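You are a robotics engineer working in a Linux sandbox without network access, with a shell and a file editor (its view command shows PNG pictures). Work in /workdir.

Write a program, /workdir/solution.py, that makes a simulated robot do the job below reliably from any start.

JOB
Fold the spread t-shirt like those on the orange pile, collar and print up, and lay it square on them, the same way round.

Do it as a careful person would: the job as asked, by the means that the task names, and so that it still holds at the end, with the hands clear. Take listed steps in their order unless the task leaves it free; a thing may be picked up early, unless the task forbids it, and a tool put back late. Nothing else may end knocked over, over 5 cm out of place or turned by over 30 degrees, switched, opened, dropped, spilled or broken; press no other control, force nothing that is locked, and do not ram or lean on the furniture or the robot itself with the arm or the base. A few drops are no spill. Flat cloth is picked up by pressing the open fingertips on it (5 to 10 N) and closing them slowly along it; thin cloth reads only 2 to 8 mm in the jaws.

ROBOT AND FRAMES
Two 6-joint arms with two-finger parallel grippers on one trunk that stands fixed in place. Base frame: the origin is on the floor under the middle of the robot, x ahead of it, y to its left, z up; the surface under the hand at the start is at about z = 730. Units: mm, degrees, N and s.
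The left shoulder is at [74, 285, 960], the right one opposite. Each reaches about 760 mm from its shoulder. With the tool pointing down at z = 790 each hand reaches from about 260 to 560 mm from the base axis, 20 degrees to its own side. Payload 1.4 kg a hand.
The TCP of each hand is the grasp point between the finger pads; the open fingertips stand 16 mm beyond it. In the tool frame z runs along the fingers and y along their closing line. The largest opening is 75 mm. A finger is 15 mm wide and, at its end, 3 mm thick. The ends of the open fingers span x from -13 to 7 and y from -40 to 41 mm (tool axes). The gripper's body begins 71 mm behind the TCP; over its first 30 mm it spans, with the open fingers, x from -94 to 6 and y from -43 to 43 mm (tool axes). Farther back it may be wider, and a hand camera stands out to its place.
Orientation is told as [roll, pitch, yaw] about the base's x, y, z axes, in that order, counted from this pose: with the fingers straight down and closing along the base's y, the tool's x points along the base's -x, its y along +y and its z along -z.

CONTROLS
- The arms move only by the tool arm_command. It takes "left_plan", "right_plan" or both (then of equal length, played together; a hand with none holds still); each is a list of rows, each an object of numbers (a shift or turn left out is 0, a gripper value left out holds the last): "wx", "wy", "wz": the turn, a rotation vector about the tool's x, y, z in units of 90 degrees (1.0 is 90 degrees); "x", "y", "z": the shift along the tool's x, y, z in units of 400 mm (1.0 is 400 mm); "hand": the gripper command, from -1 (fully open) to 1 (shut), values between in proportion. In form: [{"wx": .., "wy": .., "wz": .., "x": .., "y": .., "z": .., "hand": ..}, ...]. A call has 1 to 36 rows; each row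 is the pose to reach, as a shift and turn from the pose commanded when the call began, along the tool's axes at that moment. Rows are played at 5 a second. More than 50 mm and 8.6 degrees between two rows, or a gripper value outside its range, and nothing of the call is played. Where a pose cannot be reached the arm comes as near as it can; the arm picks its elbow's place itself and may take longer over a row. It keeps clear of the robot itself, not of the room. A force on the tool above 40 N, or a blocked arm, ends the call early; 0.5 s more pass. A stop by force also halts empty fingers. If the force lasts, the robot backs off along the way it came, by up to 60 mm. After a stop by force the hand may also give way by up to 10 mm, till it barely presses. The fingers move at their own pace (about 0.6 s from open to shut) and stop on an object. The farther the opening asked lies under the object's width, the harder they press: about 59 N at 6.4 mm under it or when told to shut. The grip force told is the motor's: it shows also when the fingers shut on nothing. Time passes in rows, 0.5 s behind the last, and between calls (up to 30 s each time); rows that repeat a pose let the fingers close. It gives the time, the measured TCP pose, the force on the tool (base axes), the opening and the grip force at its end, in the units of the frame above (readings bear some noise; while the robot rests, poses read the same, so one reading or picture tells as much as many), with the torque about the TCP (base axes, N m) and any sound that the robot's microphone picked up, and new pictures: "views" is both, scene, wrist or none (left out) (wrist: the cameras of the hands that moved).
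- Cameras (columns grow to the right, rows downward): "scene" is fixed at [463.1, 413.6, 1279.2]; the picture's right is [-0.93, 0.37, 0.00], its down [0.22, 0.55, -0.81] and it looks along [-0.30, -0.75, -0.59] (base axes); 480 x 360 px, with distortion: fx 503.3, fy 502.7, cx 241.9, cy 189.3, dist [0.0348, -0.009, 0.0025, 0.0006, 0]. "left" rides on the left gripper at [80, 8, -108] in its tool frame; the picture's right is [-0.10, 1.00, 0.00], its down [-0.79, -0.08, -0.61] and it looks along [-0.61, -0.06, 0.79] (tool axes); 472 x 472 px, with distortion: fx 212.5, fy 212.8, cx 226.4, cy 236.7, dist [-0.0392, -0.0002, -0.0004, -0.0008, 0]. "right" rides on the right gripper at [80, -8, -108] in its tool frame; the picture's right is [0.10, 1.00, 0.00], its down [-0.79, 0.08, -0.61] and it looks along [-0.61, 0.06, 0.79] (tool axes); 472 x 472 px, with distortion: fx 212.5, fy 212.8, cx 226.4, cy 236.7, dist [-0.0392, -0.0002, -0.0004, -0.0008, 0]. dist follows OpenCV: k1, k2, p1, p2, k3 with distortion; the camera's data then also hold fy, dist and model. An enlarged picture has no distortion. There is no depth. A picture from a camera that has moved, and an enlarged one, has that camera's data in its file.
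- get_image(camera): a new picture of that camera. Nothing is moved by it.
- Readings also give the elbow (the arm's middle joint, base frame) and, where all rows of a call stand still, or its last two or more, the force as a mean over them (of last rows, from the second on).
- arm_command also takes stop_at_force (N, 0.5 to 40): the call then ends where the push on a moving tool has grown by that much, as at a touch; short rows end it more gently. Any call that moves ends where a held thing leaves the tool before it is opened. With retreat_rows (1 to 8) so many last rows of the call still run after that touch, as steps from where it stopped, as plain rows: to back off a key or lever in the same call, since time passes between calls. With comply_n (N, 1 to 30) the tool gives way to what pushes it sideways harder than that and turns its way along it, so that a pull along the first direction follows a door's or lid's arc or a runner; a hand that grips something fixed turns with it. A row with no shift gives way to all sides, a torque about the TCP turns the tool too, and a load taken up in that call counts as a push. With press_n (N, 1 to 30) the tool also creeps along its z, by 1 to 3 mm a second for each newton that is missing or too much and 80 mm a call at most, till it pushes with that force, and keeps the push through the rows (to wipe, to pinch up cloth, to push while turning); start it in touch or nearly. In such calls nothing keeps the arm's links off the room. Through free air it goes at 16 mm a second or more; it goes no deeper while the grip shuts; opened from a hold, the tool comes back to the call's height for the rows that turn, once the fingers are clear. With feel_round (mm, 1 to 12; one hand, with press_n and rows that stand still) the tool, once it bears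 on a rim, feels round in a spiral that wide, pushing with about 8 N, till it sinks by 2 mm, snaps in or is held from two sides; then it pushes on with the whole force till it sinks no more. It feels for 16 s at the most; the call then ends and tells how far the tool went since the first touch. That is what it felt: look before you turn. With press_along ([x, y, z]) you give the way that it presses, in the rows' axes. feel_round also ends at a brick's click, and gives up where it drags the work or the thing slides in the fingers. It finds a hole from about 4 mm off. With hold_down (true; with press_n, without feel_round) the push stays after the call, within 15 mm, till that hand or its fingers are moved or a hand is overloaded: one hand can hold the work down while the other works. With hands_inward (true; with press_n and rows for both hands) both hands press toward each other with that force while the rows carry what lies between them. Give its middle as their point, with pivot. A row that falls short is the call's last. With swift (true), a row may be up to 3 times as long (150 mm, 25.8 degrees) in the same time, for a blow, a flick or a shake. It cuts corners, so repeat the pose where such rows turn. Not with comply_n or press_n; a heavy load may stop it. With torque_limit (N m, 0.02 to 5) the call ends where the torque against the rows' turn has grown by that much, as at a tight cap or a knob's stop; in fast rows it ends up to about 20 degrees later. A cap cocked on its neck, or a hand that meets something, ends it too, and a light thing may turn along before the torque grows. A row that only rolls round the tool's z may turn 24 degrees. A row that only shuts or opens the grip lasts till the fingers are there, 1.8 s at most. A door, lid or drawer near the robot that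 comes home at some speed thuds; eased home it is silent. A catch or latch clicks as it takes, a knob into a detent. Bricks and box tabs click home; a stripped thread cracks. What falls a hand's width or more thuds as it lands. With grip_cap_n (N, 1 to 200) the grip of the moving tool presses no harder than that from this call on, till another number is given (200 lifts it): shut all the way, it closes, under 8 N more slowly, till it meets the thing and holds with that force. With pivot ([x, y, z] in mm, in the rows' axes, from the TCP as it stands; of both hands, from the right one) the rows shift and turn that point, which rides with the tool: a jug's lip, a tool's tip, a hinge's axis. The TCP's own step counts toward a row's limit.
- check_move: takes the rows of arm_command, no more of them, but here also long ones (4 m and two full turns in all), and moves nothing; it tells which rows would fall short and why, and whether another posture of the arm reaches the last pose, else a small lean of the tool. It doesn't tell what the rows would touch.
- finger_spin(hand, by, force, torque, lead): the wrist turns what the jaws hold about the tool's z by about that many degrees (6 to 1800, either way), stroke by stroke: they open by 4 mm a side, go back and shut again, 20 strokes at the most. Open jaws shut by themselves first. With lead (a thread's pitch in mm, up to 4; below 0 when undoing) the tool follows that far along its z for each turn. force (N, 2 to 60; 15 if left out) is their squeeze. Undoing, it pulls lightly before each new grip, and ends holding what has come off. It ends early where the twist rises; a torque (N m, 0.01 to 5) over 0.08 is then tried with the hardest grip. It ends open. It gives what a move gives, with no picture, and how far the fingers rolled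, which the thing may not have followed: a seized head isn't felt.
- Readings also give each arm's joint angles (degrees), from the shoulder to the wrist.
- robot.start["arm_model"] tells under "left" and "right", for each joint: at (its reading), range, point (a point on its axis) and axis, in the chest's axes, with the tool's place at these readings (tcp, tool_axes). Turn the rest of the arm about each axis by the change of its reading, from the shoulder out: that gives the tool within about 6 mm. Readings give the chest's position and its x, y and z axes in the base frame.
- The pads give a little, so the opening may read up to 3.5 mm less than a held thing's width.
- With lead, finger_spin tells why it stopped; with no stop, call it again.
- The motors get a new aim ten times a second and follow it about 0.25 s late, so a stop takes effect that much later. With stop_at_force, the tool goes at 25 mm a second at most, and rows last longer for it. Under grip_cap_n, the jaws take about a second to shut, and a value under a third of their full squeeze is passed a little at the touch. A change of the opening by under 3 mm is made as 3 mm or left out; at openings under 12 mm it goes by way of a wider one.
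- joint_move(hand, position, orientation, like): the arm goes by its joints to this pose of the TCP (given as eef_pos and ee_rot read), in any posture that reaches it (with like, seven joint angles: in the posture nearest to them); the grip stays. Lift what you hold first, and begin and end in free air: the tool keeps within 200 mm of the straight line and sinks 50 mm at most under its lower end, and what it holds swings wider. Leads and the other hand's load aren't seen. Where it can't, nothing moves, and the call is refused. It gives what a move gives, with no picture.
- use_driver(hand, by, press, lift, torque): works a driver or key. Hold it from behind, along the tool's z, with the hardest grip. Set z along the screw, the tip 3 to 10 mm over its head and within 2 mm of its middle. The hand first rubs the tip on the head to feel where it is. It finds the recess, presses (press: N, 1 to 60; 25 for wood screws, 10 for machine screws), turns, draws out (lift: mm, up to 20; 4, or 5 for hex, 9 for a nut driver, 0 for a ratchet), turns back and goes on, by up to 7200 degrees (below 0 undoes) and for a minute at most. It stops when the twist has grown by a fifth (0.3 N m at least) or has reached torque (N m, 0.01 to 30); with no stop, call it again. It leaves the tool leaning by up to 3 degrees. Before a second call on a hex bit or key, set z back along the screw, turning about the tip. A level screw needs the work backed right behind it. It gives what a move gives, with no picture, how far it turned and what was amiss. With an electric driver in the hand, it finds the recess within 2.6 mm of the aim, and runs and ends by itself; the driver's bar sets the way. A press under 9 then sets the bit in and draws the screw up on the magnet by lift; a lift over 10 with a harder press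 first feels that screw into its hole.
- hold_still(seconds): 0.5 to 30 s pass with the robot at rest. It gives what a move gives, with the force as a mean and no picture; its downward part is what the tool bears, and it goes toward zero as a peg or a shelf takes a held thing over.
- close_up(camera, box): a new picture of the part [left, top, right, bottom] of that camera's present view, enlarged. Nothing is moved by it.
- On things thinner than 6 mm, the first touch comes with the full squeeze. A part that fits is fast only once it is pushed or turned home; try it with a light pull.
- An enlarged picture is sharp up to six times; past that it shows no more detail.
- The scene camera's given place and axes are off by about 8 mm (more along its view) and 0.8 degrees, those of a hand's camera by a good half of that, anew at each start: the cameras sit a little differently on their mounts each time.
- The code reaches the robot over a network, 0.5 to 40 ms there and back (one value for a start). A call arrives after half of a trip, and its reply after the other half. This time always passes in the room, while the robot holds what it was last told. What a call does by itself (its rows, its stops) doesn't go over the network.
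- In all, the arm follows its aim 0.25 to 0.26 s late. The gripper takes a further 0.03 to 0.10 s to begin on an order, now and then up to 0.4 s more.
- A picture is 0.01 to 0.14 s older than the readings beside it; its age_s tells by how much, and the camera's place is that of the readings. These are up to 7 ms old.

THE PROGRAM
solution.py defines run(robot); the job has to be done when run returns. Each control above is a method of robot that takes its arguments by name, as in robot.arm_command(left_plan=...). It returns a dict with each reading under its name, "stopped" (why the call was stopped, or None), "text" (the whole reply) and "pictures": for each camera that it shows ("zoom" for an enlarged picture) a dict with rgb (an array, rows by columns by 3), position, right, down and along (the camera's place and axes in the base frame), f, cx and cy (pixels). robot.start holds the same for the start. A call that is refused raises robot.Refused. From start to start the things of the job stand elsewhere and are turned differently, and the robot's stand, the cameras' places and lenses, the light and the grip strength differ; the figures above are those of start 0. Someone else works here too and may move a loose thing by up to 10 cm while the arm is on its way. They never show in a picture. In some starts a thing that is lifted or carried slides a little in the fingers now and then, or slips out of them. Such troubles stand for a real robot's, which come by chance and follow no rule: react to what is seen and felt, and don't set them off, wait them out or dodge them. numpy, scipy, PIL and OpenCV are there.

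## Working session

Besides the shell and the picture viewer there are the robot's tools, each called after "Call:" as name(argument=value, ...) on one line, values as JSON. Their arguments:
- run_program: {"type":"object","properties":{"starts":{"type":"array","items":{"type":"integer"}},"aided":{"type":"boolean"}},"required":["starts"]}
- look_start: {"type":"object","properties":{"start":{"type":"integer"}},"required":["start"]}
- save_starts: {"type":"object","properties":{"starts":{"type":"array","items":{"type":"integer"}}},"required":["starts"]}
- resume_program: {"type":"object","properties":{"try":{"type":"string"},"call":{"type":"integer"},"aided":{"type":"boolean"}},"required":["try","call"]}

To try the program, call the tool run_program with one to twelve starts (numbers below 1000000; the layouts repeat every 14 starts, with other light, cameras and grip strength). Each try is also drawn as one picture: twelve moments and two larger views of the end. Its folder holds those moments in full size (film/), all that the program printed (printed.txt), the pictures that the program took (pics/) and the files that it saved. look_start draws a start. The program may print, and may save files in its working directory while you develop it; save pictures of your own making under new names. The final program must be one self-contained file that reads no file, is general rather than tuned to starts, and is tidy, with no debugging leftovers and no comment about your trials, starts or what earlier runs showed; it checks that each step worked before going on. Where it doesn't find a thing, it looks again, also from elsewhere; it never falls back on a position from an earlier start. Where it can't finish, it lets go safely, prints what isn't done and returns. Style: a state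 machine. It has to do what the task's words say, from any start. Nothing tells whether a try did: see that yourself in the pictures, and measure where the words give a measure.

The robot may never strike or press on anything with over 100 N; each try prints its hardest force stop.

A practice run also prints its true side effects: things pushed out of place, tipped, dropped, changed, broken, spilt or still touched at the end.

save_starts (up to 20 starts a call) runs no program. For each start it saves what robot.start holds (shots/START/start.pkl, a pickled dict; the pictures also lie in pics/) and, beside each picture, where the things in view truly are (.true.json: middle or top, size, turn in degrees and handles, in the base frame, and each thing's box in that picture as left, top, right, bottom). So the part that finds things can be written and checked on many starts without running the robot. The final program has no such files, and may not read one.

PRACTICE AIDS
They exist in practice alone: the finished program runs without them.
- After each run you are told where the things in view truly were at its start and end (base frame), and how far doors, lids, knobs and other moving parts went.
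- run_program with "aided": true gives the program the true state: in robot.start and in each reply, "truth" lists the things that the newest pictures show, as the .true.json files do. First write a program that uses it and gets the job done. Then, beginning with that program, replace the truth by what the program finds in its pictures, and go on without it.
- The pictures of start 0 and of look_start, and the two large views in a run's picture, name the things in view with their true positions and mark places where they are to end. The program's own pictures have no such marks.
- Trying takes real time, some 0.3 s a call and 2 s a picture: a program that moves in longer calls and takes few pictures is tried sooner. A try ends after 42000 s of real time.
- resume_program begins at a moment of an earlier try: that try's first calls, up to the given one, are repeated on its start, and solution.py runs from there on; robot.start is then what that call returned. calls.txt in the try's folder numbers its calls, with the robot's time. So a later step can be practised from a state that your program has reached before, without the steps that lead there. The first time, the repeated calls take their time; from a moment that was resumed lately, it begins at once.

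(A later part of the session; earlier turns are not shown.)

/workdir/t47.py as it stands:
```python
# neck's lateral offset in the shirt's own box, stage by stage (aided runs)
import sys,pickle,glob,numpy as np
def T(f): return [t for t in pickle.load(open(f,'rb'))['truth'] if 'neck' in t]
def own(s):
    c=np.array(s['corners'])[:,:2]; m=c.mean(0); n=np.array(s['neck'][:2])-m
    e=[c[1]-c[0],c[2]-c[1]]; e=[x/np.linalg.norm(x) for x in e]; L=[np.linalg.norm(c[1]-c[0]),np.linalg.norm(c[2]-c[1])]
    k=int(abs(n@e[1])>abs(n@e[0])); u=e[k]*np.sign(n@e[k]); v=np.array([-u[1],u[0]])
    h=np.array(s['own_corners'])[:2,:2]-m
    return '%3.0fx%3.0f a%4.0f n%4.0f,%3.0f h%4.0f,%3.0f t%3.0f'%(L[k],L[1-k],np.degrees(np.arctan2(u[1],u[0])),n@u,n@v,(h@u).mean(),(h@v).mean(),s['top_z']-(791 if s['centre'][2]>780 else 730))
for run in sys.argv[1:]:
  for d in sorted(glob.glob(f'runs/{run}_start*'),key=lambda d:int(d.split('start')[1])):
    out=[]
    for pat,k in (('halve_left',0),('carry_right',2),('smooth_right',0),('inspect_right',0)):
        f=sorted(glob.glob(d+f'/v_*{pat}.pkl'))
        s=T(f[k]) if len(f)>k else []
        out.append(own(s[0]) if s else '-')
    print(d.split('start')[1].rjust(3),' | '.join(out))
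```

```bash
cd /workdir && cat p3_vision.py; cat tmp/sol_053.py; cat wrap.py
```

```text
# ---------------------------------------------------------------- pictures

ARM_SPREAD = np.array([1.0, 1.0, 1.8, 2.5, 2.2, 2.2, 0.6, 0.6, 0.6, 4.0, 4.0, 4.0])
HAND_VIEW_SPREAD = np.array([0.5, 0.5, 0.4, 2.5, 2.5, 2.5])
SCENE_VIEW_SPREAD = np.array([0.7, 0.7, 0.7, 7.0, 7.0, 7.0])
FINGER_OUTLINES = ([(155, 190), (192, 190), (188, 300), (30, 310), (70, 265)],
                   [(268, 190), (305, 190), (385, 265), (420, 310), (268, 300)])
SHUT_FINGER_OUTLINE = [(185, 188), (275, 188), (360, 300), (100, 300)]


class View:
    """One picture: its orange patches, their outlines as rays, and the camera's place."""

    def __init__(self, picture, arm=None):
        self.arm = arm
        self.origin = np.array(picture["position"], float)
        self.axes = np.array([picture["right"], picture["down"], picture["along"]], float).T
        self.lens = np.array([[picture["f"], 0, picture["cx"]],
                              [0, picture.get("fy", picture["f"]), picture["cy"]], [0, 0, 1]])
        self.distortion = np.array(picture.get("dist", np.zeros(5)), float)
        self.rgb = cv2.GaussianBlur(picture["rgb"].astype(np.float32), (0, 0), 0.7)
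        self.hidden = np.zeros(self.rgb.shape[:2], np.uint8)
        self.spread = SCENE_VIEW_SPREAD
        if arm:
            self.spread = HAND_VIEW_SPREAD
            R = arm.reading[1]
            mount = np.block([[R, np.zeros((3, 3))], [np.zeros((3, 3)), R]])
            self.coupling = np.hstack([arm.twists(*arm.reading, self.origin), mount])
            self.hidden[298:] = 1
            for outline in FINGER_OUTLINES if arm.opening > 70 else [SHUT_FINGER_OUTLINE]:
                cv2.fillPoly(self.hidden, [np.array(outline)], 1)
            if 15 < arm.opening <= 70:
                cv2.fillPoly(self.hidden, [cv2.convexHull(np.vstack(FINGER_OUTLINES))], 1)
        self.warm = self.orange()
        orange = self.warm & (1 - self.hidden)
        contours = [c for c in cv2.findContours(orange, cv2.RETR_EXTERNAL, cv2.CHAIN_APPROX_NONE)[0]
                    if cv2.contourArea(c) > 200]
        self.cloth = cv2.drawContours(np.zeros_like(orange), contours, -1, 1, -1)
        self.printed = cv2.erode(self.cloth, np.ones((7, 7), np.uint8)) & (1 - orange)
        self.edge = self.rays(np.vstack([np.zeros((0, 2))] + [self.refine(c[:, 0]) for c in contours])[::3])

    def orange(self):
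        """The pixels that are much warmer than the grey table; glare pales the cloth, so bright ones need less."""
        red, green, blue = np.moveaxis(self.rgb, 2, 0)
        warmth = (red - blue) / (red + green + blue + 12)
        grey = (warmth < 0.14) & (red + green + blue > 200) & (self.hidden == 0)
        cast = np.median(warmth[grey]) if grey.sum() > 500 else 0.0
        least = cast + np.interp(red, [40, 100, 190, 235], [0.25, 0.19, 0.165, 0.125])
        found = (warmth > least) & (red > 1.08 * green)
        return cv2.morphologyEx(found.astype(np.uint8), cv2.MORPH_OPEN, np.ones((3, 3), np.uint8))

    def refine(self, contour):
        """Sub-pixel points where the cloth borders on the table."""
        along = (np.roll(contour, -3, 0) - np.roll(contour, 3, 0)).astype(float)
        normal = along[:, ::-1] * [-1, 1] / (np.linalg.norm(along, axis=1)[:, None] + 1e-9)
        steps = np.arange(-4, 4.1, 0.5)
        grid = (contour[:, None] + normal[:, None] * steps[:, None]).astype(np.float32)
        profile = cv2.remap(self.rgb, grid[..., 0], grid[..., 1], cv2.INTER_LINEAR)
        inner, outer = profile[:, :3].mean(1), profile[:, -2:].mean(1)
        cast = (outer[:, 0] + 3) / (outer[:, 2] + 3)
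        tint = profile[..., 0] - np.clip(cast, 0.6, 1.6)[:, None] * profile[..., 2]
        high, low = tint[:, :3].mean(1), tint[:, -2:].mean(1)
        share = np.clip((tint - low[:, None]) / np.maximum(high - low, 1)[:, None], 0, 1)
        offset = steps[0] - 0.25 + 0.5 * share.sum(1)
        fringe = cv2.dilate(np.pad(self.hidden, 1, constant_values=1), np.ones((9, 9), np.uint8))[1:-1, 1:-1]
        good = ((high - low > 15) & (cast < 1.6) & (np.abs(offset) < 2.5) & (outer.sum(1) > 0.4 * inner.sum(1))
                & (fringe[contour[:, 1], contour[:, 0]] == 0))
        return (contour + normal * offset[:, None])[good]

    def rays(self, pixels):
        if len(pixels) == 0:
            return np.zeros((0, 3))
        flat = cv2.undistortPoints(np.asarray(pixels, float).reshape(-1, 1, 2), self.lens, self.distortion)[:, 0]
        return np.c_[flat, np.ones(len(flat))]

    def error(self):
        return self.coupling @ self.arm.error if self.arm else np.zeros(6)

    def camera(self, error=None):
        error = self.error() if error is None else error
        return self.origin + error[3:], turn(error[:3]) @ self.axes

    def ground(self, rays, z, error=None):
        """Where rays meet the level z."""
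        origin, axes = self.camera(error)
        d = rays @ axes.T
        return origin[:2] + d[:, :2] * ((z - origin[2]) / np.minimum(d[:, 2:], -0.02))

    def pixels(self, xy, z):
        """Where points on the level z appear; far off the picture if they are out of view."""
        origin, axes = self.camera()
        d = (np.concatenate([xy, np.full_like(xy[..., :1], z)], axis=-1) - origin) @ axes
        flat = d[..., :2] / np.maximum(d[..., 2:], 1.0)
        r2 = (flat ** 2).sum(-1, keepdims=True)
        k1, k2 = self.distortion[:2]
        pixel = flat * (1 + k1 * r2 + k2 * r2 ** 2) * self.lens.diagonal()[:2] + self.lens[:2, 2]
        pixel[(r2[..., 0] > 3.5) | (d[..., 2] < 1)] = -9
        return pixel.astype(np.float32)

    def sample(self, image, xy, z):
        """The image's values at a grid of points on the level z, and which of them are in sight."""
        pixel = self.pixels(xy, z)
        return tuple(cv2.remap(layer, pixel[..., 0], pixel[..., 1], cv2.INTER_NEAREST)
                     for layer in (image, 1 - self.hidden))

    def evidence(self, xy, z):
        """1 where the grid shows cloth, -1 where it shows something else, 0 where it is hidden."""
        cloth, seen = self.sample(self.cloth, xy, z)
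        return (2.0 * cloth - 1) * seen

    def ignore(self, polygon, z):
        """Forget what lies within or close to a polygon."""
        height, width = self.hidden.shape
        rows, columns = np.mgrid[2:height:4, 2:width:4]
        near = depth_in(polygon, self.ground(self.rays(np.c_[columns.ravel(), rows.ravel()]), z)) > -20
        near = cv2.resize(near.reshape(rows.shape).astype(np.uint8), (width, height), interpolation=cv2.INTER_NEAREST)
        self.hidden |= near
        self.cloth &= 1 - near
        self.edge = self.edge[depth_in(polygon, self.ground(self.edge, z)) <= -20]

    def keep_edges(self, polygon, z):
        """Forget the outline points that lie outside a polygon."""
        self.edge = self.edge[depth_in(polygon, self.ground(self.edge, z)) > 0]

    def border(self, point, outward, z):
        """How far beyond a point the cloth ends in this direction, or None if that is not in sight."""
        steps = np.arange(-45, 45, 0.5)
        seen = self.evidence(grid(np.r_[point, bearing(outward)], steps, np.array([-6.0, 0.0, 6.0])), z).mean(1)
        ends = [i for i in range(10, len(steps) - 16) if seen[i - 10:i].min() > 0 and seen[i + 3:i + 16].max() < 0
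                and seen[i] <= 0]
        return min(steps[ends], key=abs) if ends else None

    def overhang(self, finger, outward):
        """How far the cloth reaches beyond a fingertip that bears on it, toward the other finger."""
        xy = grid(np.r_[finger[:2], bearing(outward)], np.arange(0.0, 50.0), np.arange(-25.0, 25.0))
        return int((self.sample(self.warm, xy, finger[2] + 4)[0].sum(1) >= 5).sum())

    def ink(self, centre, z, radius=80.0):
        """The middle of the print that lies near a point, or None."""
        xy = grid(np.r_[centre, 0], *[np.arange(-radius, radius, 1.5)] * 2)
        found = (self.sample(self.printed, xy, z)[0] > 0) & (np.linalg.norm(xy - centre, axis=2) < radius)
        return xy[found].mean(0) if found.sum() > 60 else None


def depth_in(polygon, points):
    """How far inside a polygon each point lies; negative outside."""
    outline = polygon.astype(np.float32)
    return np.array([cv2.pointPolygonTest(outline, (float(x), float(y)), True) for x, y in points])


def grid(pose, us, vs):
    return place(pose, np.stack(np.meshgrid(us, vs, indexing="ij"), axis=-1))


def nearest_on(polygon, points):
    """For each point: the nearest side, the place along it, that side's normal and the distance."""
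    sides = np.roll(polygon, -1, 0) - polygon
    share = np.clip(((points[:, None] - polygon) * sides).sum(2) / ((sides ** 2).sum(1) + 1e-9), 0, 1)
    away = points[:, None] - polygon - share[..., None] * sides
    side = (away ** 2).sum(2).argmin(1)
    every = np.arange(len(points))
    away = away[every, side]
    distance = np.linalg.norm(away, axis=1)
    return side, share[every, side][:, None], away / (distance[:, None] + 1e-9), distance


def fit(shape, guess, spread, views, learn=False, rough=12.0):
    """Fit shape(parameters) -> (polygon, z) to the outlines in the views.

    Each camera may be a little off; with learn, the arms' calibration is fitted too.  Returns
    the parameters, the calibration and each view's share of outline points that agree.
    """
    n = len(guess)
    arms = sorted({view.arm for view in views if view.arm and learn}, key=lambda arm: arm.side)
    column = {arm: n + 6 * len(views) + 12 * k for k, arm in enumerate(arms)}
    prior = np.concatenate([guess, np.zeros(6 * len(views) + 12 * len(arms))])
    weight = np.concatenate([spread] + [view.spread for view in views] + [ARM_SPREAD] * len(arms)) ** -2.0
    x = prior.copy()
    for arm in arms:
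        x[column[arm]:column[arm] + 12] = arm.error
    for scale in np.r_[np.geomspace(rough, 1.0, 9), 1.0, 1.0]:
        polygon, z = shape(x[:n])
        moved = [shape(x[:n] + 0.01 * step) for step in np.eye(n)]
        normal_matrix, slope, agree = np.diag(weight), weight * (x - prior), []
        for k, view in enumerate(views):
            own = slice(n + 6 * k, n + 6 * k + 6)
            shared = slice(column[view.arm], column[view.arm] + 12) if view.arm in column else None
            error = x[own] + (view.coupling @ x[shared] if shared else view.error())
            points = view.ground(view.edge, z, error)
            side, share, normal, distance = nearest_on(polygon, points)
            origin = view.camera(error)[0]
            ray = np.c_[points - origin[:2], np.full(len(points), z - origin[2])]
            lean = (ray[:, :2] * normal).sum(1) / ray[:, 2]
            plane = np.c_[normal, -lean]
            per_pixel = np.linalg.norm(ray, axis=1) * np.linalg.norm(plane, axis=1) / view.lens[0, 0]
            J = np.zeros((len(points), len(x)))
            J[:, own] = np.c_[np.radians(np.cross(ray, plane)), plane]
            if shared:
                J[:, shared] = J[:, own] @ view.coupling
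            for i, (other, other_z) in enumerate(moved):
                change = (other - polygon) / 0.01
                change = change[side] * (1 - share) + change[(side + 1) % len(polygon)] * share
                J[:, i] = lean * (other_z - z) / 0.01 - (change * normal).sum(1)
            near = distance < 25 + 4 * scale
            noise = np.hypot(per_pixel, 0.8)
            w = near / (1 + (distance / noise / scale) ** 2) / (noise * max(1.5, scale)) ** 2
            normal_matrix += J.T @ (J * w[:, None])
            slope += J.T @ (w * distance)
            agree.append(np.sum(distance < 2.5 * noise) / max(near.sum(), 15))
        x -= np.linalg.solve(normal_matrix, slope)
    return x[:n], {arm: x[column[arm]:column[arm] + 12] for arm in arms}, np.array(agree)


def likeness(views, polygon, z, reach=np.inf):
    """How well an outline parts cloth from table in a band along it, within reach of the cameras: 1 at best."""
    low, high = polygon.min(0) - 40, polygon.max(0) + 40
    xy = grid(np.zeros(3), np.arange(low[0], high[0], 7.0), np.arange(low[1], high[1], 7.0))
    depth = depth_in(polygon, xy.reshape(-1, 2)).reshape(xy.shape[:2])
    wanted = np.sign(depth) * ((np.abs(depth) > 10) & (np.abs(depth) < 40))
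    votes = np.array([wanted * view.evidence(xy, z) * (np.linalg.norm(xy - view.origin[:2], axis=2) < reach)
                      for view in views])
    return float(np.mean([(side * votes).sum() / max(np.abs(side * votes).sum(), 1) for side in (wanted > 0, wanted < 0)]))


def mirrored(half, other=None):
    other = half if other is None else other
    return np.vstack([half, other[:0:-1] * [1, -1]])


def folded_half(top, bottom):
    """Half the pattern with its side folded in along a line from v = top (u = 0) to v = bottom (hem)."""
    u = np.interp(top + (bottom - top) * 0.06, PATTERN[2:7, 1], PATTERN[2:7, 0])
    return np.vstack([PATTERN[:4], [(u, top + (bottom - top) * u / LENGTH), (LENGTH, bottom)]])


def spread_shape(p):
    return place(p, mirrored(PATTERN)), CLOTH


def flipped_shape(p):
    """The shirt with the side at negative v folded in."""
    return place(p, mirrored(PATTERN, folded_half(p[3], p[4]))), CLOTH + 1


def strip_shape(p):
    return place(p, mirrored(folded_half(p[5], p[6]), folded_half(p[3], p[4]))), CLOTH + 4


def folded_shape(p):
    """A shirt folded in two: its pose, then its length, its width and the height of its outline."""
    half = np.vstack([folded_half(p[4] / 2, p[4] / 2)[:-1], (p[3], p[4] / 2)])
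    return place(p, mirrored(half)), p[5]


def search(views, outline, z, angles, cell=8.0):
    """The pose at which an outline best covers the cloth in the views, and how well (1 at best)."""
    xs, ys = np.arange(0, 950, cell), np.arange(-850, 850, cell)
    seen = sum(view.evidence(grid(np.zeros(3), xs, ys), z) for view in views)
    seen = np.clip(seen, -1, 1).astype(np.float32)
    centre, size, best = outline.mean(0), int(340 / cell), (-np.inf, None)
    for angle in angles:
        corners = place(np.array([0, 0, angle]), outline - centre) / cell + size
        inside = cv2.fillPoly(np.zeros((2 * size + 1,) * 2, np.uint8), [np.round(corners[:, ::-1]).astype(np.int32)], 1)
        ring = cv2.dilate(inside, np.ones((9, 9), np.uint8)) - inside
        kernel = inside.astype(np.float32) - ring
        score = cv2.filter2D(seen, -1, kernel / np.abs(kernel).sum(), borderType=cv2.BORDER_CONSTANT)
        i, j = np.unravel_index(score.argmax(), score.shape)
        if score[i, j] > best[0]:
            best = score[i, j], np.r_[place(np.array([xs[i], ys[j], angle]), -centre), angle]
    return best[1], best[0]

import sys; sys.path.insert(0,'/workdir')
import wrap
def run(robot): wrap.main(robot)
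"""Development wrapper: logs, pickles and variants around core.py."""
import os, pickle, time, traceback, glob, re, shutil
import numpy as np, cv2
import core
np.set_printoptions(precision=1,suppress=True,linewidth=200)
def log(*a):
    with open('log.txt','a') as f: print(*[round(float(x),2) if isinstance(x,float) else x for x in a],file=f)
class Spy:
    def __init__(s,robot): s.r=robot; s.start=robot.start; s.Refused=robot.Refused; s.job=None; s.state='start'; s.n=0; s.k=0; s.trace=[]; s.t0=time.time(); s.last=robot.start; s.keep(robot.start)
    def keep(s,rep):
        for name,pic in (rep.get('pictures') or {}).items():
            d={k:v for k,v in rep.items() if k not in('pictures','text','arm_model')}; d['cam']=name
            d['pic']=dict(pic,rgb=cv2.imencode('.png',pic['rgb'][...,::-1])[1])
            if s.job: d['error']={h:a.error.copy() for h,a in s.job.arms.items()}
            pickle.dump(d,open('v_%03d_%s_%s.pkl'%(s.k,s.state,name),'wb')); s.k+=1
        for t in rep.get('truth') or []:
            if 'neck' in t:
                now=np.r_[t['centre'],t['top_z'],t['neck'],np.ravel([c[:2] for c in t['own_corners']])].astype(int)
                if np.abs(now-s.__dict__.get('tr',0)).max()>2: s.tr=now; log('      T mid',now[:3],'top',now[3],'neck',now[4:7],'hem',now[7:11],'slv',now[11:])
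                break
    def __getattr__(s,name):
        f=getattr(s.r,name)
        def call(**kw):
            s.n+=1
            try: rep=f(**kw)
            except s.Refused as e: log('REFUSED',name,e); raise
            if name=='get_image': pass
            elif name=='check_move': log('  check',rep['text'][:200]); return rep
            elif name=='joint_move': log('  joint_move',kw['hand'],rep['stopped'])
            else:
                out=[]
                for h in core.SIDES:
                    if h+'_plan' in kw:
                        a=s.job.arms[h]; r=kw[h+'_plan'][-1]; p,R=a.told
                        told=(p+R@np.array([r['x'],r['y'],r['z']])*400,R@core.turn(np.array([r['wx'],r['wy'],r['wz']])*90))
                        a.read(rep); s.trace.append(dict(n=s.n,state=s.state,side=h,told=told,before=a.told,reading=a.reading,goal=a.goal,pose=a.pose,F=rep[h+'_force'],M=rep[h+'_wrist_torque'],press='press_n' in kw,rows=len(kw[h+'_plan']),op=rep[h+'_opening'],stop=rep['stopped']))
                        out.append('%s tip%s err%s told%s F%s op %.1f/%.0f'%(h[0],a.tip.round().astype(int).tolist(),(a.pose[0]-a.goal[0]).round().astype(int).tolist(),(told[0]-a.reading[0]).round().astype(int).tolist(),np.round(rep[h+'_force']).astype(int).tolist(),rep[h+'_opening'],rep[h+'_grip_force']))
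                log('  #%d t%.1f r%d %s%s'%(s.n,rep['time_s'],time.time()-s.t0,'P ' if 'press_n' in kw else '',' | '.join(out).replace(', ',',')),'STOP '+rep['stopped'] if rep['stopped'] else '')
                pickle.dump(s.trace,open('trace.pkl','wb'))
            s.last={**{k:v for k,v in s.last.items() if k not in('pictures','truth')},**rep}; s.keep(s.last)
            return rep
        return call
SOURCE='*'
def key(rep): return '%.1f_%.1f_%.1f'%(rep['time_s'],rep['left_eef_pos'][0],rep['right_eef_pos'][0])
def main(robot,vary=None,until=None):
    start=int(re.search(r'start(\d+)',os.getcwd()).group(1)); shutil.copy(core.__file__,'core_used.py')
    if vary: log('variant',vary(start))
    core.Job.note=lambda self,*a: log('  >',*a); core.Job.note_look=lambda self,*c: self.hands.look(*c)
    spy=Spy(robot); state='survey'
    if robot.start['time_s']>1:
        saved=[pickle.load(open(f,'rb')) for f in glob.glob('/workdir/runs/%s_start%d/state_*.pkl'%(SOURCE,start))]
        t,state,blob=min(saved,key=lambda d:abs(d[0]-robot.start['time_s'])); job=pickle.loads(blob); job.hands.robot=spy; log('resumed',t,robot.start['time_s'],state)
    else: job=core.Job(spy)
    spy.job=job; n=0
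    try:
        while state and state!=until and n<40:
            log('==',state,'after call',spy.n); spy.state=state; n+=1
            job.hands.robot=None; pickle.dump((spy.last['time_s'],state,pickle.dumps(job)),open('state_%02d_%s.pkl'%(n,state),'wb')); job.hands.robot=spy
            state=job.step(state) if hasattr(job,'step') else getattr(job,state)()
    except Exception as e:
        log(traceback.format_exc()); print(state,repr(e)[:150])
    print('end',state,'t=%.0f real=%.0f'%(spy.last['time_s'],time.time()-spy.t0))
```

```bash
cd /workdir && cat rel.py tmp/sol_rel.py t57.py; python t47.py 067; python t47.py 066
```

```text
"""Release variants, resumed at the halving's landing."""
import os,re,pickle,numpy as np
from core import *
import wrap as W
class J: pass
def release(hands,opening,along,path):
    arms=hands.arms; f=np.array([0,1.,0])
    goals={s:arms[s].goal for s in SIDES}
    def at_(s,y,z): p,R=goals[s]; return arms[s].holding(p+R@FINGERTIP+f*y+UP*z,R)
    if along:
        sh=np.linspace(0,1,4)[1:]
        hands.send({s:arms[s].aims([at_(s,along[s][0]*k,along[s][1]*k) for k in sh]) for s in SIDES},{s:opening*sh for s in SIDES})
        for s in SIDES: arms[s].goal=at_(s,*along[s])
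    else: hands.grip(dict.fromkeys(SIDES,opening))
    hands.look('left','right')
    hands.move({s:[at_(s,*q) for q in path] for s in SIDES},step=20.0)
V={0:(36,None,[(7.5,25),(15,25),(16.5,35),(7.5,110)]),
   1:(36,{'left':(16,0),'right':(16,9)},[(42,10),(50,35),(30,110)]),
   2:(18,None,[(10,8),(45,8),(50,35),(30,110)]),
   3:(60,{'left':(10,10),'right':(26,15)},[(55,14),(62,40),(40,110)]),
   4:(18,None,[(10,14),(45,14),(50,35),(30,110)]),
   5:(24,None,[(10,6),(55,6),(60,35),(30,110)]),
   }
def main(robot,k):
    spy=W.Spy(robot); hands=Hands(spy); j=J(); j.arms=hands.arms; spy.job=j; spy.state='rel'; W.log('variant',k,V[k])
    m=(hands.arms['left'].tip+hands.arms['right'].tip)/2
    hands.look('left','right','scene')
    release(hands,*V[k])
    l=hands.arms['left']; hands.go({'left':l.holding(l.tip+(0,150,60),tool(-10))}); hands.go({'left':PARK['left']})
    for yaw,ahead in ((0,0),(45,40)):
        hands.go({'right':hands.arms['right'].viewing(at(m[:2]-(0,50+ahead),CLOTH),yaw,290)},{'right':OPEN},rest=1); hands.look('right')
import sys,os,re; sys.path.insert(0,'/workdir')
import rel
def run(robot):
    n=int(re.search(r'(\d+)_start',os.getcwd()).group(1))
    rel.main(robot,[0,2,4,5][(n-58)%4])
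# release variants: t57.py DIR...
from show import *
ims=[];lab=[]
for a in sys.argv[1:]:
  for d in sorted(glob.glob(f'runs/{a}_start*')):
    d=d[5:]; var=[l for l in open(f'runs/{d}/log.txt') if l.startswith('variant')][0].split()[1]
    for f in files(d,'*rel_right')[-2:-1]:
        v=load(f); t=[t for t in v.d['truth'] if 'neck' in t][0]
        ims.append(cv2.resize(v.raw[10:250,110:350,::-1],None,fx=1.5,fy=1.5,interpolation=cv2.INTER_CUBIC)); lab.append('%s V%s top %d'%(d.replace('_start',' '),var,t['top_z']-730))
mont(ims,4,labels=lab)
160 374x151 a -89 n 191,  5 h-184, -6 t 37 | 168x173 a  95 n  92,  8 h  79, -1 t 47 | 178x176 a  -4 n  78, 12 h  89,  1 t 46 | 177x178 a  -4 n  79, 12 h  90,  1 t 36
161 370x142 a -91 n 188, -1 h-179,  1 t 35 | 165x170 a  91 n  88, 17 h  79, -7 t 44 | 167x164 a   6 n  76,  3 h  79,-13 t 43 | 168x165 a   5 n  74, 11 h  81,-13 t 36
162 371x161 a -84 n 193,  4 h-174, -9 t 24 | 173x172 a 102 n  77, -2 h  76, 10 t 41 | 176x167 a   3 n  63, -8 h  86,  8 t 39 | 178x168 a   3 n  64, -5 h  86,  6 t 34
163 374x167 a -95 n 192,  3 h-183, -6 t 29 | 174x170 a  93 n  96, -0 h  78,  4 t 46 | 177x177 a  -2 n  96, -6 h  85,  4 t 40 | 180x183 a  -4 n  94, -0 h  87,  6 t 33
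164 375x171 a -89 n 195,  4 h-171,  2 t 39 | 177x178 a 105 n  76,-20 h  81, -5 t 44 | 186x164 a  10 n  58,-22 h  88, -3 t 48 | 186x165 a  10 n  57,-21 h  87, -4 t 48
165 375x148 a -93 n 192, -2 h-176, -1 t 35 | 169x169 a  95 n  85,  8 h  81,  4 t 36 | 191x157 a  -5 n  73, 15 h  85, 10 t 40 | 192x159 a  -7 n  71, 18 h  85, 11 t 33
166 380x152 a -88 n 192, 11 h-183, -2 t 23 | 178x172 a  95 n  60,  1 h  88,  4 t 43 | 187x168 a  -1 n  66, -4 h  93,  4 t 41 | 189x169 a  -1 n  65, -0 h  93,  5 t 34
167 374x157 a -93 n 192,  0 h-180, -2 t 25 | 177x170 a 101 n  90,  0 h  72, -4 t 50 | 164x156 a  -1 n  85, -1 h  79, -1 t 44 | 164x159 a  -2 n  85,  2 h  80, -0 t 36
168 368x138 a -87 n 189,-12 h-183, -8 t 29 | 168x169 a 100 n  85,  8 h  79,  4 t 46 | 174x163 a   0 n  75,  3 h  87, -0 t 45 | 174x163 a   0 n  74,  6 h  87, -0 t 39
169 377x151 a -90 n 191, 12 h-178, -4 t 31 | 175x167 a 101 n  91, -5 h  74, -9 t 46 | 173x161 a   2 n  84, -3 h  82, -4 t 47 | 172x163 a   1 n  82,  1 h  82, -3 t 40
170 380x115 a -90 n 186,  2 h-183,-26 t 28 | 153x168 a 121 n  43,-21 h  72, 11 t 62 | 171x155 a  15 n  92,-16 h  78,  7 t 38 | 174x162 a  13 n  91,-11 h  78, 10 t 34
171 373x151 a -88 n 190,  5 h-184, -8 t 38 | 183x168 a  97 n  97,  6 h  72, 12 t 41 | 167x173 a  -3 n  91,  1 h  80,  8 t 40 | 167x170 a  -2 n  90,  2 h  81,  5 t 39
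114 380x160 a -89 n 191, 14 h-177,-11 t 23 | 181x180 a 104 n  73,-23 h  85,  8 t 41 | 186x161 a   6 n  61,-24 h  85,  6 t 39 | 183x164 a   6 n  61,-23 h  86,  5 t 33
116 368x131 a -88 n 187, -4 h-188,-12 t 43 | 173x165 a  95 n  80, 12 h  83,  2 t 39 | 193x171 a  -3 n  61, 11 h  95, -1 t 37 | 195x172 a  -3 n  59, 12 h  95, -1 t 33
139 372x159 a -93 n 191,  0 h-180, -3 t 25 | 174x178 a  91 n  82,  2 h  83, -5 t 37 | 194x160 a  -4 n  61,  1 h  89, -1 t 38 | 193x160 a  -5 n  60,  5 h  88, -0 t 33
140 371x158 a -90 n 194, -4 h-183, -5 t 28 | 164x170 a  92 n  77,  4 h  85,  4 t 40 | 194x172 a  -3 n  69,  2 h  94,  1 t 37 | 196x172 a  -4 n  68,  6 h  94,  2 t 36
148 365x159 a -86 n 195, -2 h-181,-10 t 26 | 173x170 a  97 n  84, 10 h  86,  6 t 35 | 196x171 a  -4 n  65, 11 h  91,  4 t 35 | 196x171 a  -4 n  65, 13 h  91,  4 t 32
149 375x158 a -94 n 191,  0 h-180, -3 t 33 | 162x167 a  91 n  87, 16 h  77, -1 t 42 | 166x160 a  -2 n  75, 12 h  86, -1 t 40 | 171x161 a  -2 n  74, 16 h  87, -1 t 36
150 372x159 a -93 n 195,  6 h-178,  1 t 32 | 168x167 a  92 n  87, -1 h  83,  2 t 56 | 181x162 a  -3 n  75, -6 h  88, -0 t 43 | 180x164 a  -6 n  71, -4 h  88,  2 t 36
152 373x153 a -88 n 191,  2 h-184, -5 t 30 | 175x171 a  92 n  75, 17 h  87,  1 t 35 | 192x168 a  -2 n  63, 11 h  91, -2 t 36 | 194x170 a  -2 n  64, 15 h  91, -2 t 34
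153 374x161 a -88 n 194,  2 h-178,  0 t 41 | 181x170 a  94 n  84, -2 h  84, -2 t 38 | 183x160 a  -0 n  64, -3 h  90, -2 t 40 | 187x162 a  -0 n  66, -2 h  90, -1 t 32
154 377x130 a -85 n 189, -5 h-188, -7 t 31 | 157x171 a 109 n  47,-17 h  80,  1 t 52 | 163x171 a  -2 n  61,-12 h  85,  6 t 45 | 165x171 a  -2 n  60,-10 h  85,  5 t 42
156 374x158 a -86 n 195,  8 h-181, -8 t 22 | 169x171 a 105 n  79,-11 h  83,  5 t 44 | 176x172 a   2 n  82, -7 h  86,  6 t 42 | 178x171 a   2 n  80, -6 h  86,  4 t 34
157 369x166 a -88 n 193,  0 h-177, -8 t 27 | 165x182 a  98 n  87, -4 h  81,  2 t 43 | 185x172 a  -5 n  64, -3 h  86,  4 t 40 | 188x173 a  -7 n  63,  3 h  88,  5 t 33
```

```bash
cd /workdir && for s in 164 170 165; do echo == $s; awk '/== halve/,/== carry/' runs/067_start$s/log.txt | tail -32 | cut -c1-230; done
```

```text
== 164
  #88 t90.3 r595 l tip[408,-88,750] err[1,0,3] told[-1,6,-17] F[0,-1,1] op 48.0/0 
  #89 t91.7 r609 l tip[404,-85,730] err[-2,2,-5] told[-10,16,-32] F[1,0,8] op 48.0/0 
  > pressed 1.0
  > overhang left 22
  #91 t93.9 r643 l tip[420,-70,730] err[-10,-6,-5] told[-3,24,-32] F[2,-5,11] op 2.2/12 
      T mid [494  78 737] top 764 neck [498 -98 732] hem [474 267 516 268] slv [446 -24 510 -26]
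  #92 t94.6 r654 l tip[420,-69,730] err[-10,-6,-5] told[-3,24,-32] F[2,-6,11] op 2.2/11 
  #94 t96.8 r689 l tip[420,-66,743] err[0,3,-1] told[1,-5,8] F[3,-3,-1] op 2.0/10 
  #95 t100.1 r732 r tip[573,-92,814] err[-6,-2,-7] told[5,6,-5] F[-3,0,1] op 75.0/0 
  > tracked right [-3.3  6.1 -1. ] 0.99
  #97 t101.2 r747 r tip[571,-84,780] err[-3,-2,-5] told[3,6,-4] F[-5,-2,1] op 48.0/0 
  #98 t101.9 r756 r tip[575,-82,767] err[1,-1,5] told[-6,1,-19] F[1,0,1] op 48.0/0 
  #99 t102.6 r765 r tip[576,-82,753] err[1,0,4] told[-6,0,-18] F[1,1,2] op 48.0/0 
  #100 t104.0 r783 r tip[576,-83,743] err[2,-1,7] told[-25,-8,-46] F[-6,-3,11] op 48.0/0 
  > pressed 1.0
  > overhang right 25
  #102 t106.2 r813 r tip[572,-70,743] err[13,-6,6] told[-36,-3,-45] F[4,-2,12] op 3.5/19 
      T mid [501  71 737] top 763 neck [509 -99 735] hem [474 258 517 259] slv [458 -34 517 -36]
  #103 t106.9 r822 r tip[572,-70,743] err[13,-6,6] told[-36,-3,-45] F[3,-1,13] op 3.5/19 
  > grips [40.8 77. ] [-4.   1.7] [ 39.2 -61.7] [-3.   4.8]
  #105 t111.9 r893 l tip[425,-39,839] err[2,1,-5] told[-1,0,11] F[4,-3,-1] op 2.0/10 | r tip[580,-40,846] err[-3,0,1] told[8,3,-7] F[-6,-1,0] op 3.2/18 
      T mid [505 -25 760] top 854 neck [511 -64 829] hem [482  99 526  99] slv [474 -22 462 -59]
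  > hem [501.9 108.9  88.1] [ 6.6  8.9 -1.6] [0.9] 89
  #107 t114.3 r931 l tip[429,81,753] err[-1,0,0] told[-2,6,-12] F[0,-1,1] op 2.0/10 | r tip[586,73,755] err[-4,-3,2] told[4,5,-13] F[-8,-4,2] op 3.2/18 
      T mid [510  33 743] top 778 neck [517  53 758] hem [475 116 520 131] slv [479  60 466 -11]
  #111 t120.0 r1022 l tip[431,81,752] err[1,1,-1] told[-4,5,-11] F[0,-2,2] op 18.0/0 | r tip[591,78,759] err[1,2,6] told[-1,0,-16] F[-4,-2,3] op 18.2/0 
      T mid [513  34 743] top 779 neck [522  56 763] hem [476 117 523 133] slv [480  63 469 -12]
  #112 t121.9 r1046 l tip[436,101,865] err[5,-2,2] told[-2,0,7] F[0,1,-1] op 18.0/0 | r tip[598,101,863] err[6,2,0] told[-3,-3,16] F[-1,0,-2] op 18.2/0 
      T mid [515  38 743] top 774 neck [514 126 736] hem [475 119 521 136] slv [481  65 472 -11]
  #113 t123.7 r1052 l tip[441,247,922] err[5,-4,-3] told[-5,9,-1] F[-5,1,-1] op 18.0/0 
  #114 t125.4 r1053 l tip[314,429,976] err[0,-1,2] told[-6,-2,-1] F[3,1,2] op 18.0/0 
== carry after call 114
== 170
      T mid [477  63 737] top 764 neck [ 479 -111  740] hem [435 261 483 248] slv [415 -36 529 -19]
  > tracked right [-17.6  -2.3   0.1] 0.56
  #94 t107.3 r830 r tip[549,-104,784] err[-5,-1,0] told[2,1,-13] F[1,0,1] op 47.4/0 
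  #95 t108.0 r840 r tip[553,-104,765] err[-1,-1,4] told[-2,-1,-18] F[0,1,2] op 47.4/0 
  #96 t108.9 r853 r tip[553,-103,749] err[-1,0,1] told[-3,-1,-14] F[1,0,2] op 47.4/0 
  #97 t110.2 r873 r tip[548,-105,728] err[-5,-2,-7] told[-15,-6,-29] F[0,0,8] op 47.4/0 
  > pressed 0.91
  > overhang right 19
  #99 t111.2 r888 r tip[551,-105,748] err[-3,-2,-13] told[7,3,26] F[-1,-1,-2] op 47.4/0 
  #100 t111.9 r899 r tip[550,-102,774] err[-1,-3,-10] told[2,7,23] F[0,-1,-2] op 47.4/0 
  #101 t112.8 r910 r tip[551,-99,769] err[1,0,8] told[1,4,-2] F[3,1,0] op 47.4/0 
  #102 t113.5 r921 r tip[553,-98,759] err[2,1,11] told[-5,1,-18] F[0,0,2] op 47.4/0 
  #103 t115.0 r945 r tip[545,-101,729] err[-6,-1,-7] told[-16,-4,-30] F[-1,-2,6] op 47.4/0 
  #104 t115.7 r955 r tip[545,-101,728] err[-6,-2,-7] told[-20,-6,-36] F[1,-1,8] op 47.4/0 
  > pressed 0.91
  > overhang again right 24
  #106 t117.9 r993 r tip[537,-89,728] err[2,-8,-7] told[-28,0,-36] F[6,0,10] op 4.8/6 
      T mid [480  56 737] top 766 neck [ 487 -111  747] hem [436 253 484 241] slv [419 -42 532 -26]
  #107 t118.6 r1006 r tip[537,-89,728] err[2,-8,-7] told[-28,0,-36] F[4,0,11] op 4.8/6 
  > grips [40.2 44. ] [-3.4  6.9] [ 39.2 -51.9] [-17.6  -2.1]
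  #109 t123.5 r1082 l tip[449,-39,840] err[5,4,-4] told[-4,-3,11] F[5,-3,0] op 3.9/18 | r tip[553,-36,842] err[-9,0,-3] told[12,3,-3] F[-8,-2,0] op 2.7/54 
      T mid [496 -27 766] top 857 neck [502 -44 850] hem [445  86 496  79] slv [441 -32 504 -23]
  > hem [492.6  93.1  93.6] [ 3.3 -6.9  0.6] [1.] 93
  #111 t125.7 r1118 l tip[446,60,756] err[4,0,3] told[-7,6,-14] F[1,-1,3] op 3.9/18 | r tip[549,65,750] err[-11,-3,-3] told[13,6,-3] F[-8,-5,2] op 2.7/54 
      T mid [498  21 744] top 772 neck [500  53 763] hem [445  87 489  90] slv [443  42 511   0]
  #115 t126.7 r1138 l tip[448,60,754] err[5,1,1] told[-9,6,-12] F[-1,-1,2] op 17.9/0 | r tip[558,69,756] err[-2,2,3] told[4,2,-9] F[-7,-5,2] op 17.9/0 
      T mid [499  22 744] top 773 neck [498  35 767] hem [445  87 486  92] slv [444  42 513   1]
  #116 t128.6 r1168 l tip[442,82,864] err[1,0,1] told[2,-2,9] F[-1,1,-2] op 17.9/0 | r tip[557,88,854] err[-1,-2,-9] told[1,0,19] F[1,1,-2] op 17.9/0 
      T mid [497  41 745] top 792 neck [492  90 770] hem [429  92 471 106] slv [438  48 516  22]
  #117 t130.3 r1179 l tip[450,226,921] err[7,-5,-3] told[-7,10,-1] F[-5,1,-1] op 17.9/0 
  #118 t132.0 r1180 l tip[316,431,976] err[2,1,2] told[-8,-4,0] F[3,2,1] op 17.9/0 
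== carry after call 118
== 165
  > pressed 0.83
  > overhang left 24
  #102 t111.5 r722 l tip[404,-56,729] err[-13,-5,-5] told[-2,17,-28] F[-5,2,8] op 2.5/56 
      T mid [480  92 737] top 760 neck [461 -84 732] hem [477 289 514 277] slv [416  -8 514  -4]
  #103 t112.3 r732 l tip[404,-56,729] err[-13,-4,-5] told[-2,17,-28] F[-6,2,8] op 2.5/56 
  #105 t114.5 r763 l tip[405,-51,744] err[1,4,1] told[0,-6,6] F[2,-1,0] op 2.3/56 
      T mid [473  89 737] top 769 neck [455 -78 742] hem [470 285 508 273] slv [409 -10 504  -4]
  #106 t117.6 r801 r tip[552,-87,809] err[-9,0,-12] told[6,3,-1] F[-6,-3,0] op 75.0/0 
      T mid [472  86 737] top 771 neck [458 -82 742] hem [466 282 503 271] slv [410 -14 504  -7]
  > tracked right [-20.3  -3.1  -0.1] 1.0
  #108 t118.6 r814 r tip[541,-87,786] err[2,0,2] told[-8,-2,-15] F[1,0,1] op 48.1/0 
  #109 t119.3 r822 r tip[536,-89,764] err[-2,-2,3] told[-2,1,-16] F[1,0,1] op 48.1/0 
  #110 t120.1 r831 r tip[539,-88,752] err[0,0,4] told[-5,0,-17] F[2,1,1] op 48.1/0 
  #111 t121.4 r851 r tip[531,-91,725] err[-7,-3,-10] told[-12,-4,-25] F[1,0,6] op 48.1/0 
  > pressed 0.85
  > overhang right 22
  #113 t123.6 r887 r tip[525,-78,726] err[0,-10,-10] told[-20,3,-25] F[6,1,10] op 2.3/56 
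      T mid [475  78 737] top 773 neck [470 -77 754] hem [465 275 503 264] slv [414 -22 506 -16]
  #114 t124.4 r898 r tip[525,-78,726] err[0,-10,-10] told[-20,3,-25] F[5,0,9] op 2.3/56 
  > grips [39.1 62.7] [-8.4  2.1] [ 35.8 -59.5] [-20.3  -3.3]
  #116 t129.6 r978 l tip[416,-32,838] err[3,3,-5] told[-2,-2,11] F[4,-3,-2] op 2.3/56 | r tip[551,-45,843] err[-6,-1,-3] told[8,3,-3] F[-7,-1,-2] op 2.1/56 
      T mid [473 -29 764] top 861 neck [485 -42 854] hem [442  96 483  90] slv [434 -29 462 -61]
  > hem [464.7  96.3  90.6] [-28.2  -3.7   4.4] [1.] 102
  #118 t132.2 r1016 l tip[398,65,754] err[3,1,1] told[-6,6,-11] F[0,-1,2] op 2.3/57 | r tip[534,67,753] err[-4,-1,0] told[0,1,-14] F[1,-1,2] op 2.1/56 
      T mid [465  18 743] top 772 neck [468  50 761] hem [440 105 482 104] slv [420  39 455 -23]
  #122 t137.9 r1096 l tip[397,65,752] err[2,2,-1] told[-5,5,-9] F[0,0,2] op 18.5/0 | r tip[537,70,753] err[-2,1,0] told[-3,-2,-14] F[0,-1,1] op 18.3/0 
      T mid [467  19 744] top 777 neck [469  54 765] hem [442 108 481 107] slv [421  40 458 -22]
  #123 t139.7 r1119 l tip[398,86,863] err[4,0,0] told[0,-2,9] F[1,0,-2] op 18.5/0 | r tip[543,93,866] err[4,1,2] told[-1,-3,12] F[-3,-1,-2] op 18.3/0 
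      T mid [467  21 743] top 766 neck [455 111 740] hem [441 108 477 107] slv [420  40 458 -22]
  #124 t141.4 r1120 l tip[405,233,920] err[7,-3,-3] told[-6,8,0] F[-4,1,-1] op 18.5/0 
  #125 t143.2 r1121 l tip[313,429,971] err[-1,-1,-3] told[-1,0,9] F[-1,0,-1] op 18.5/0 
== carry after call 125
```

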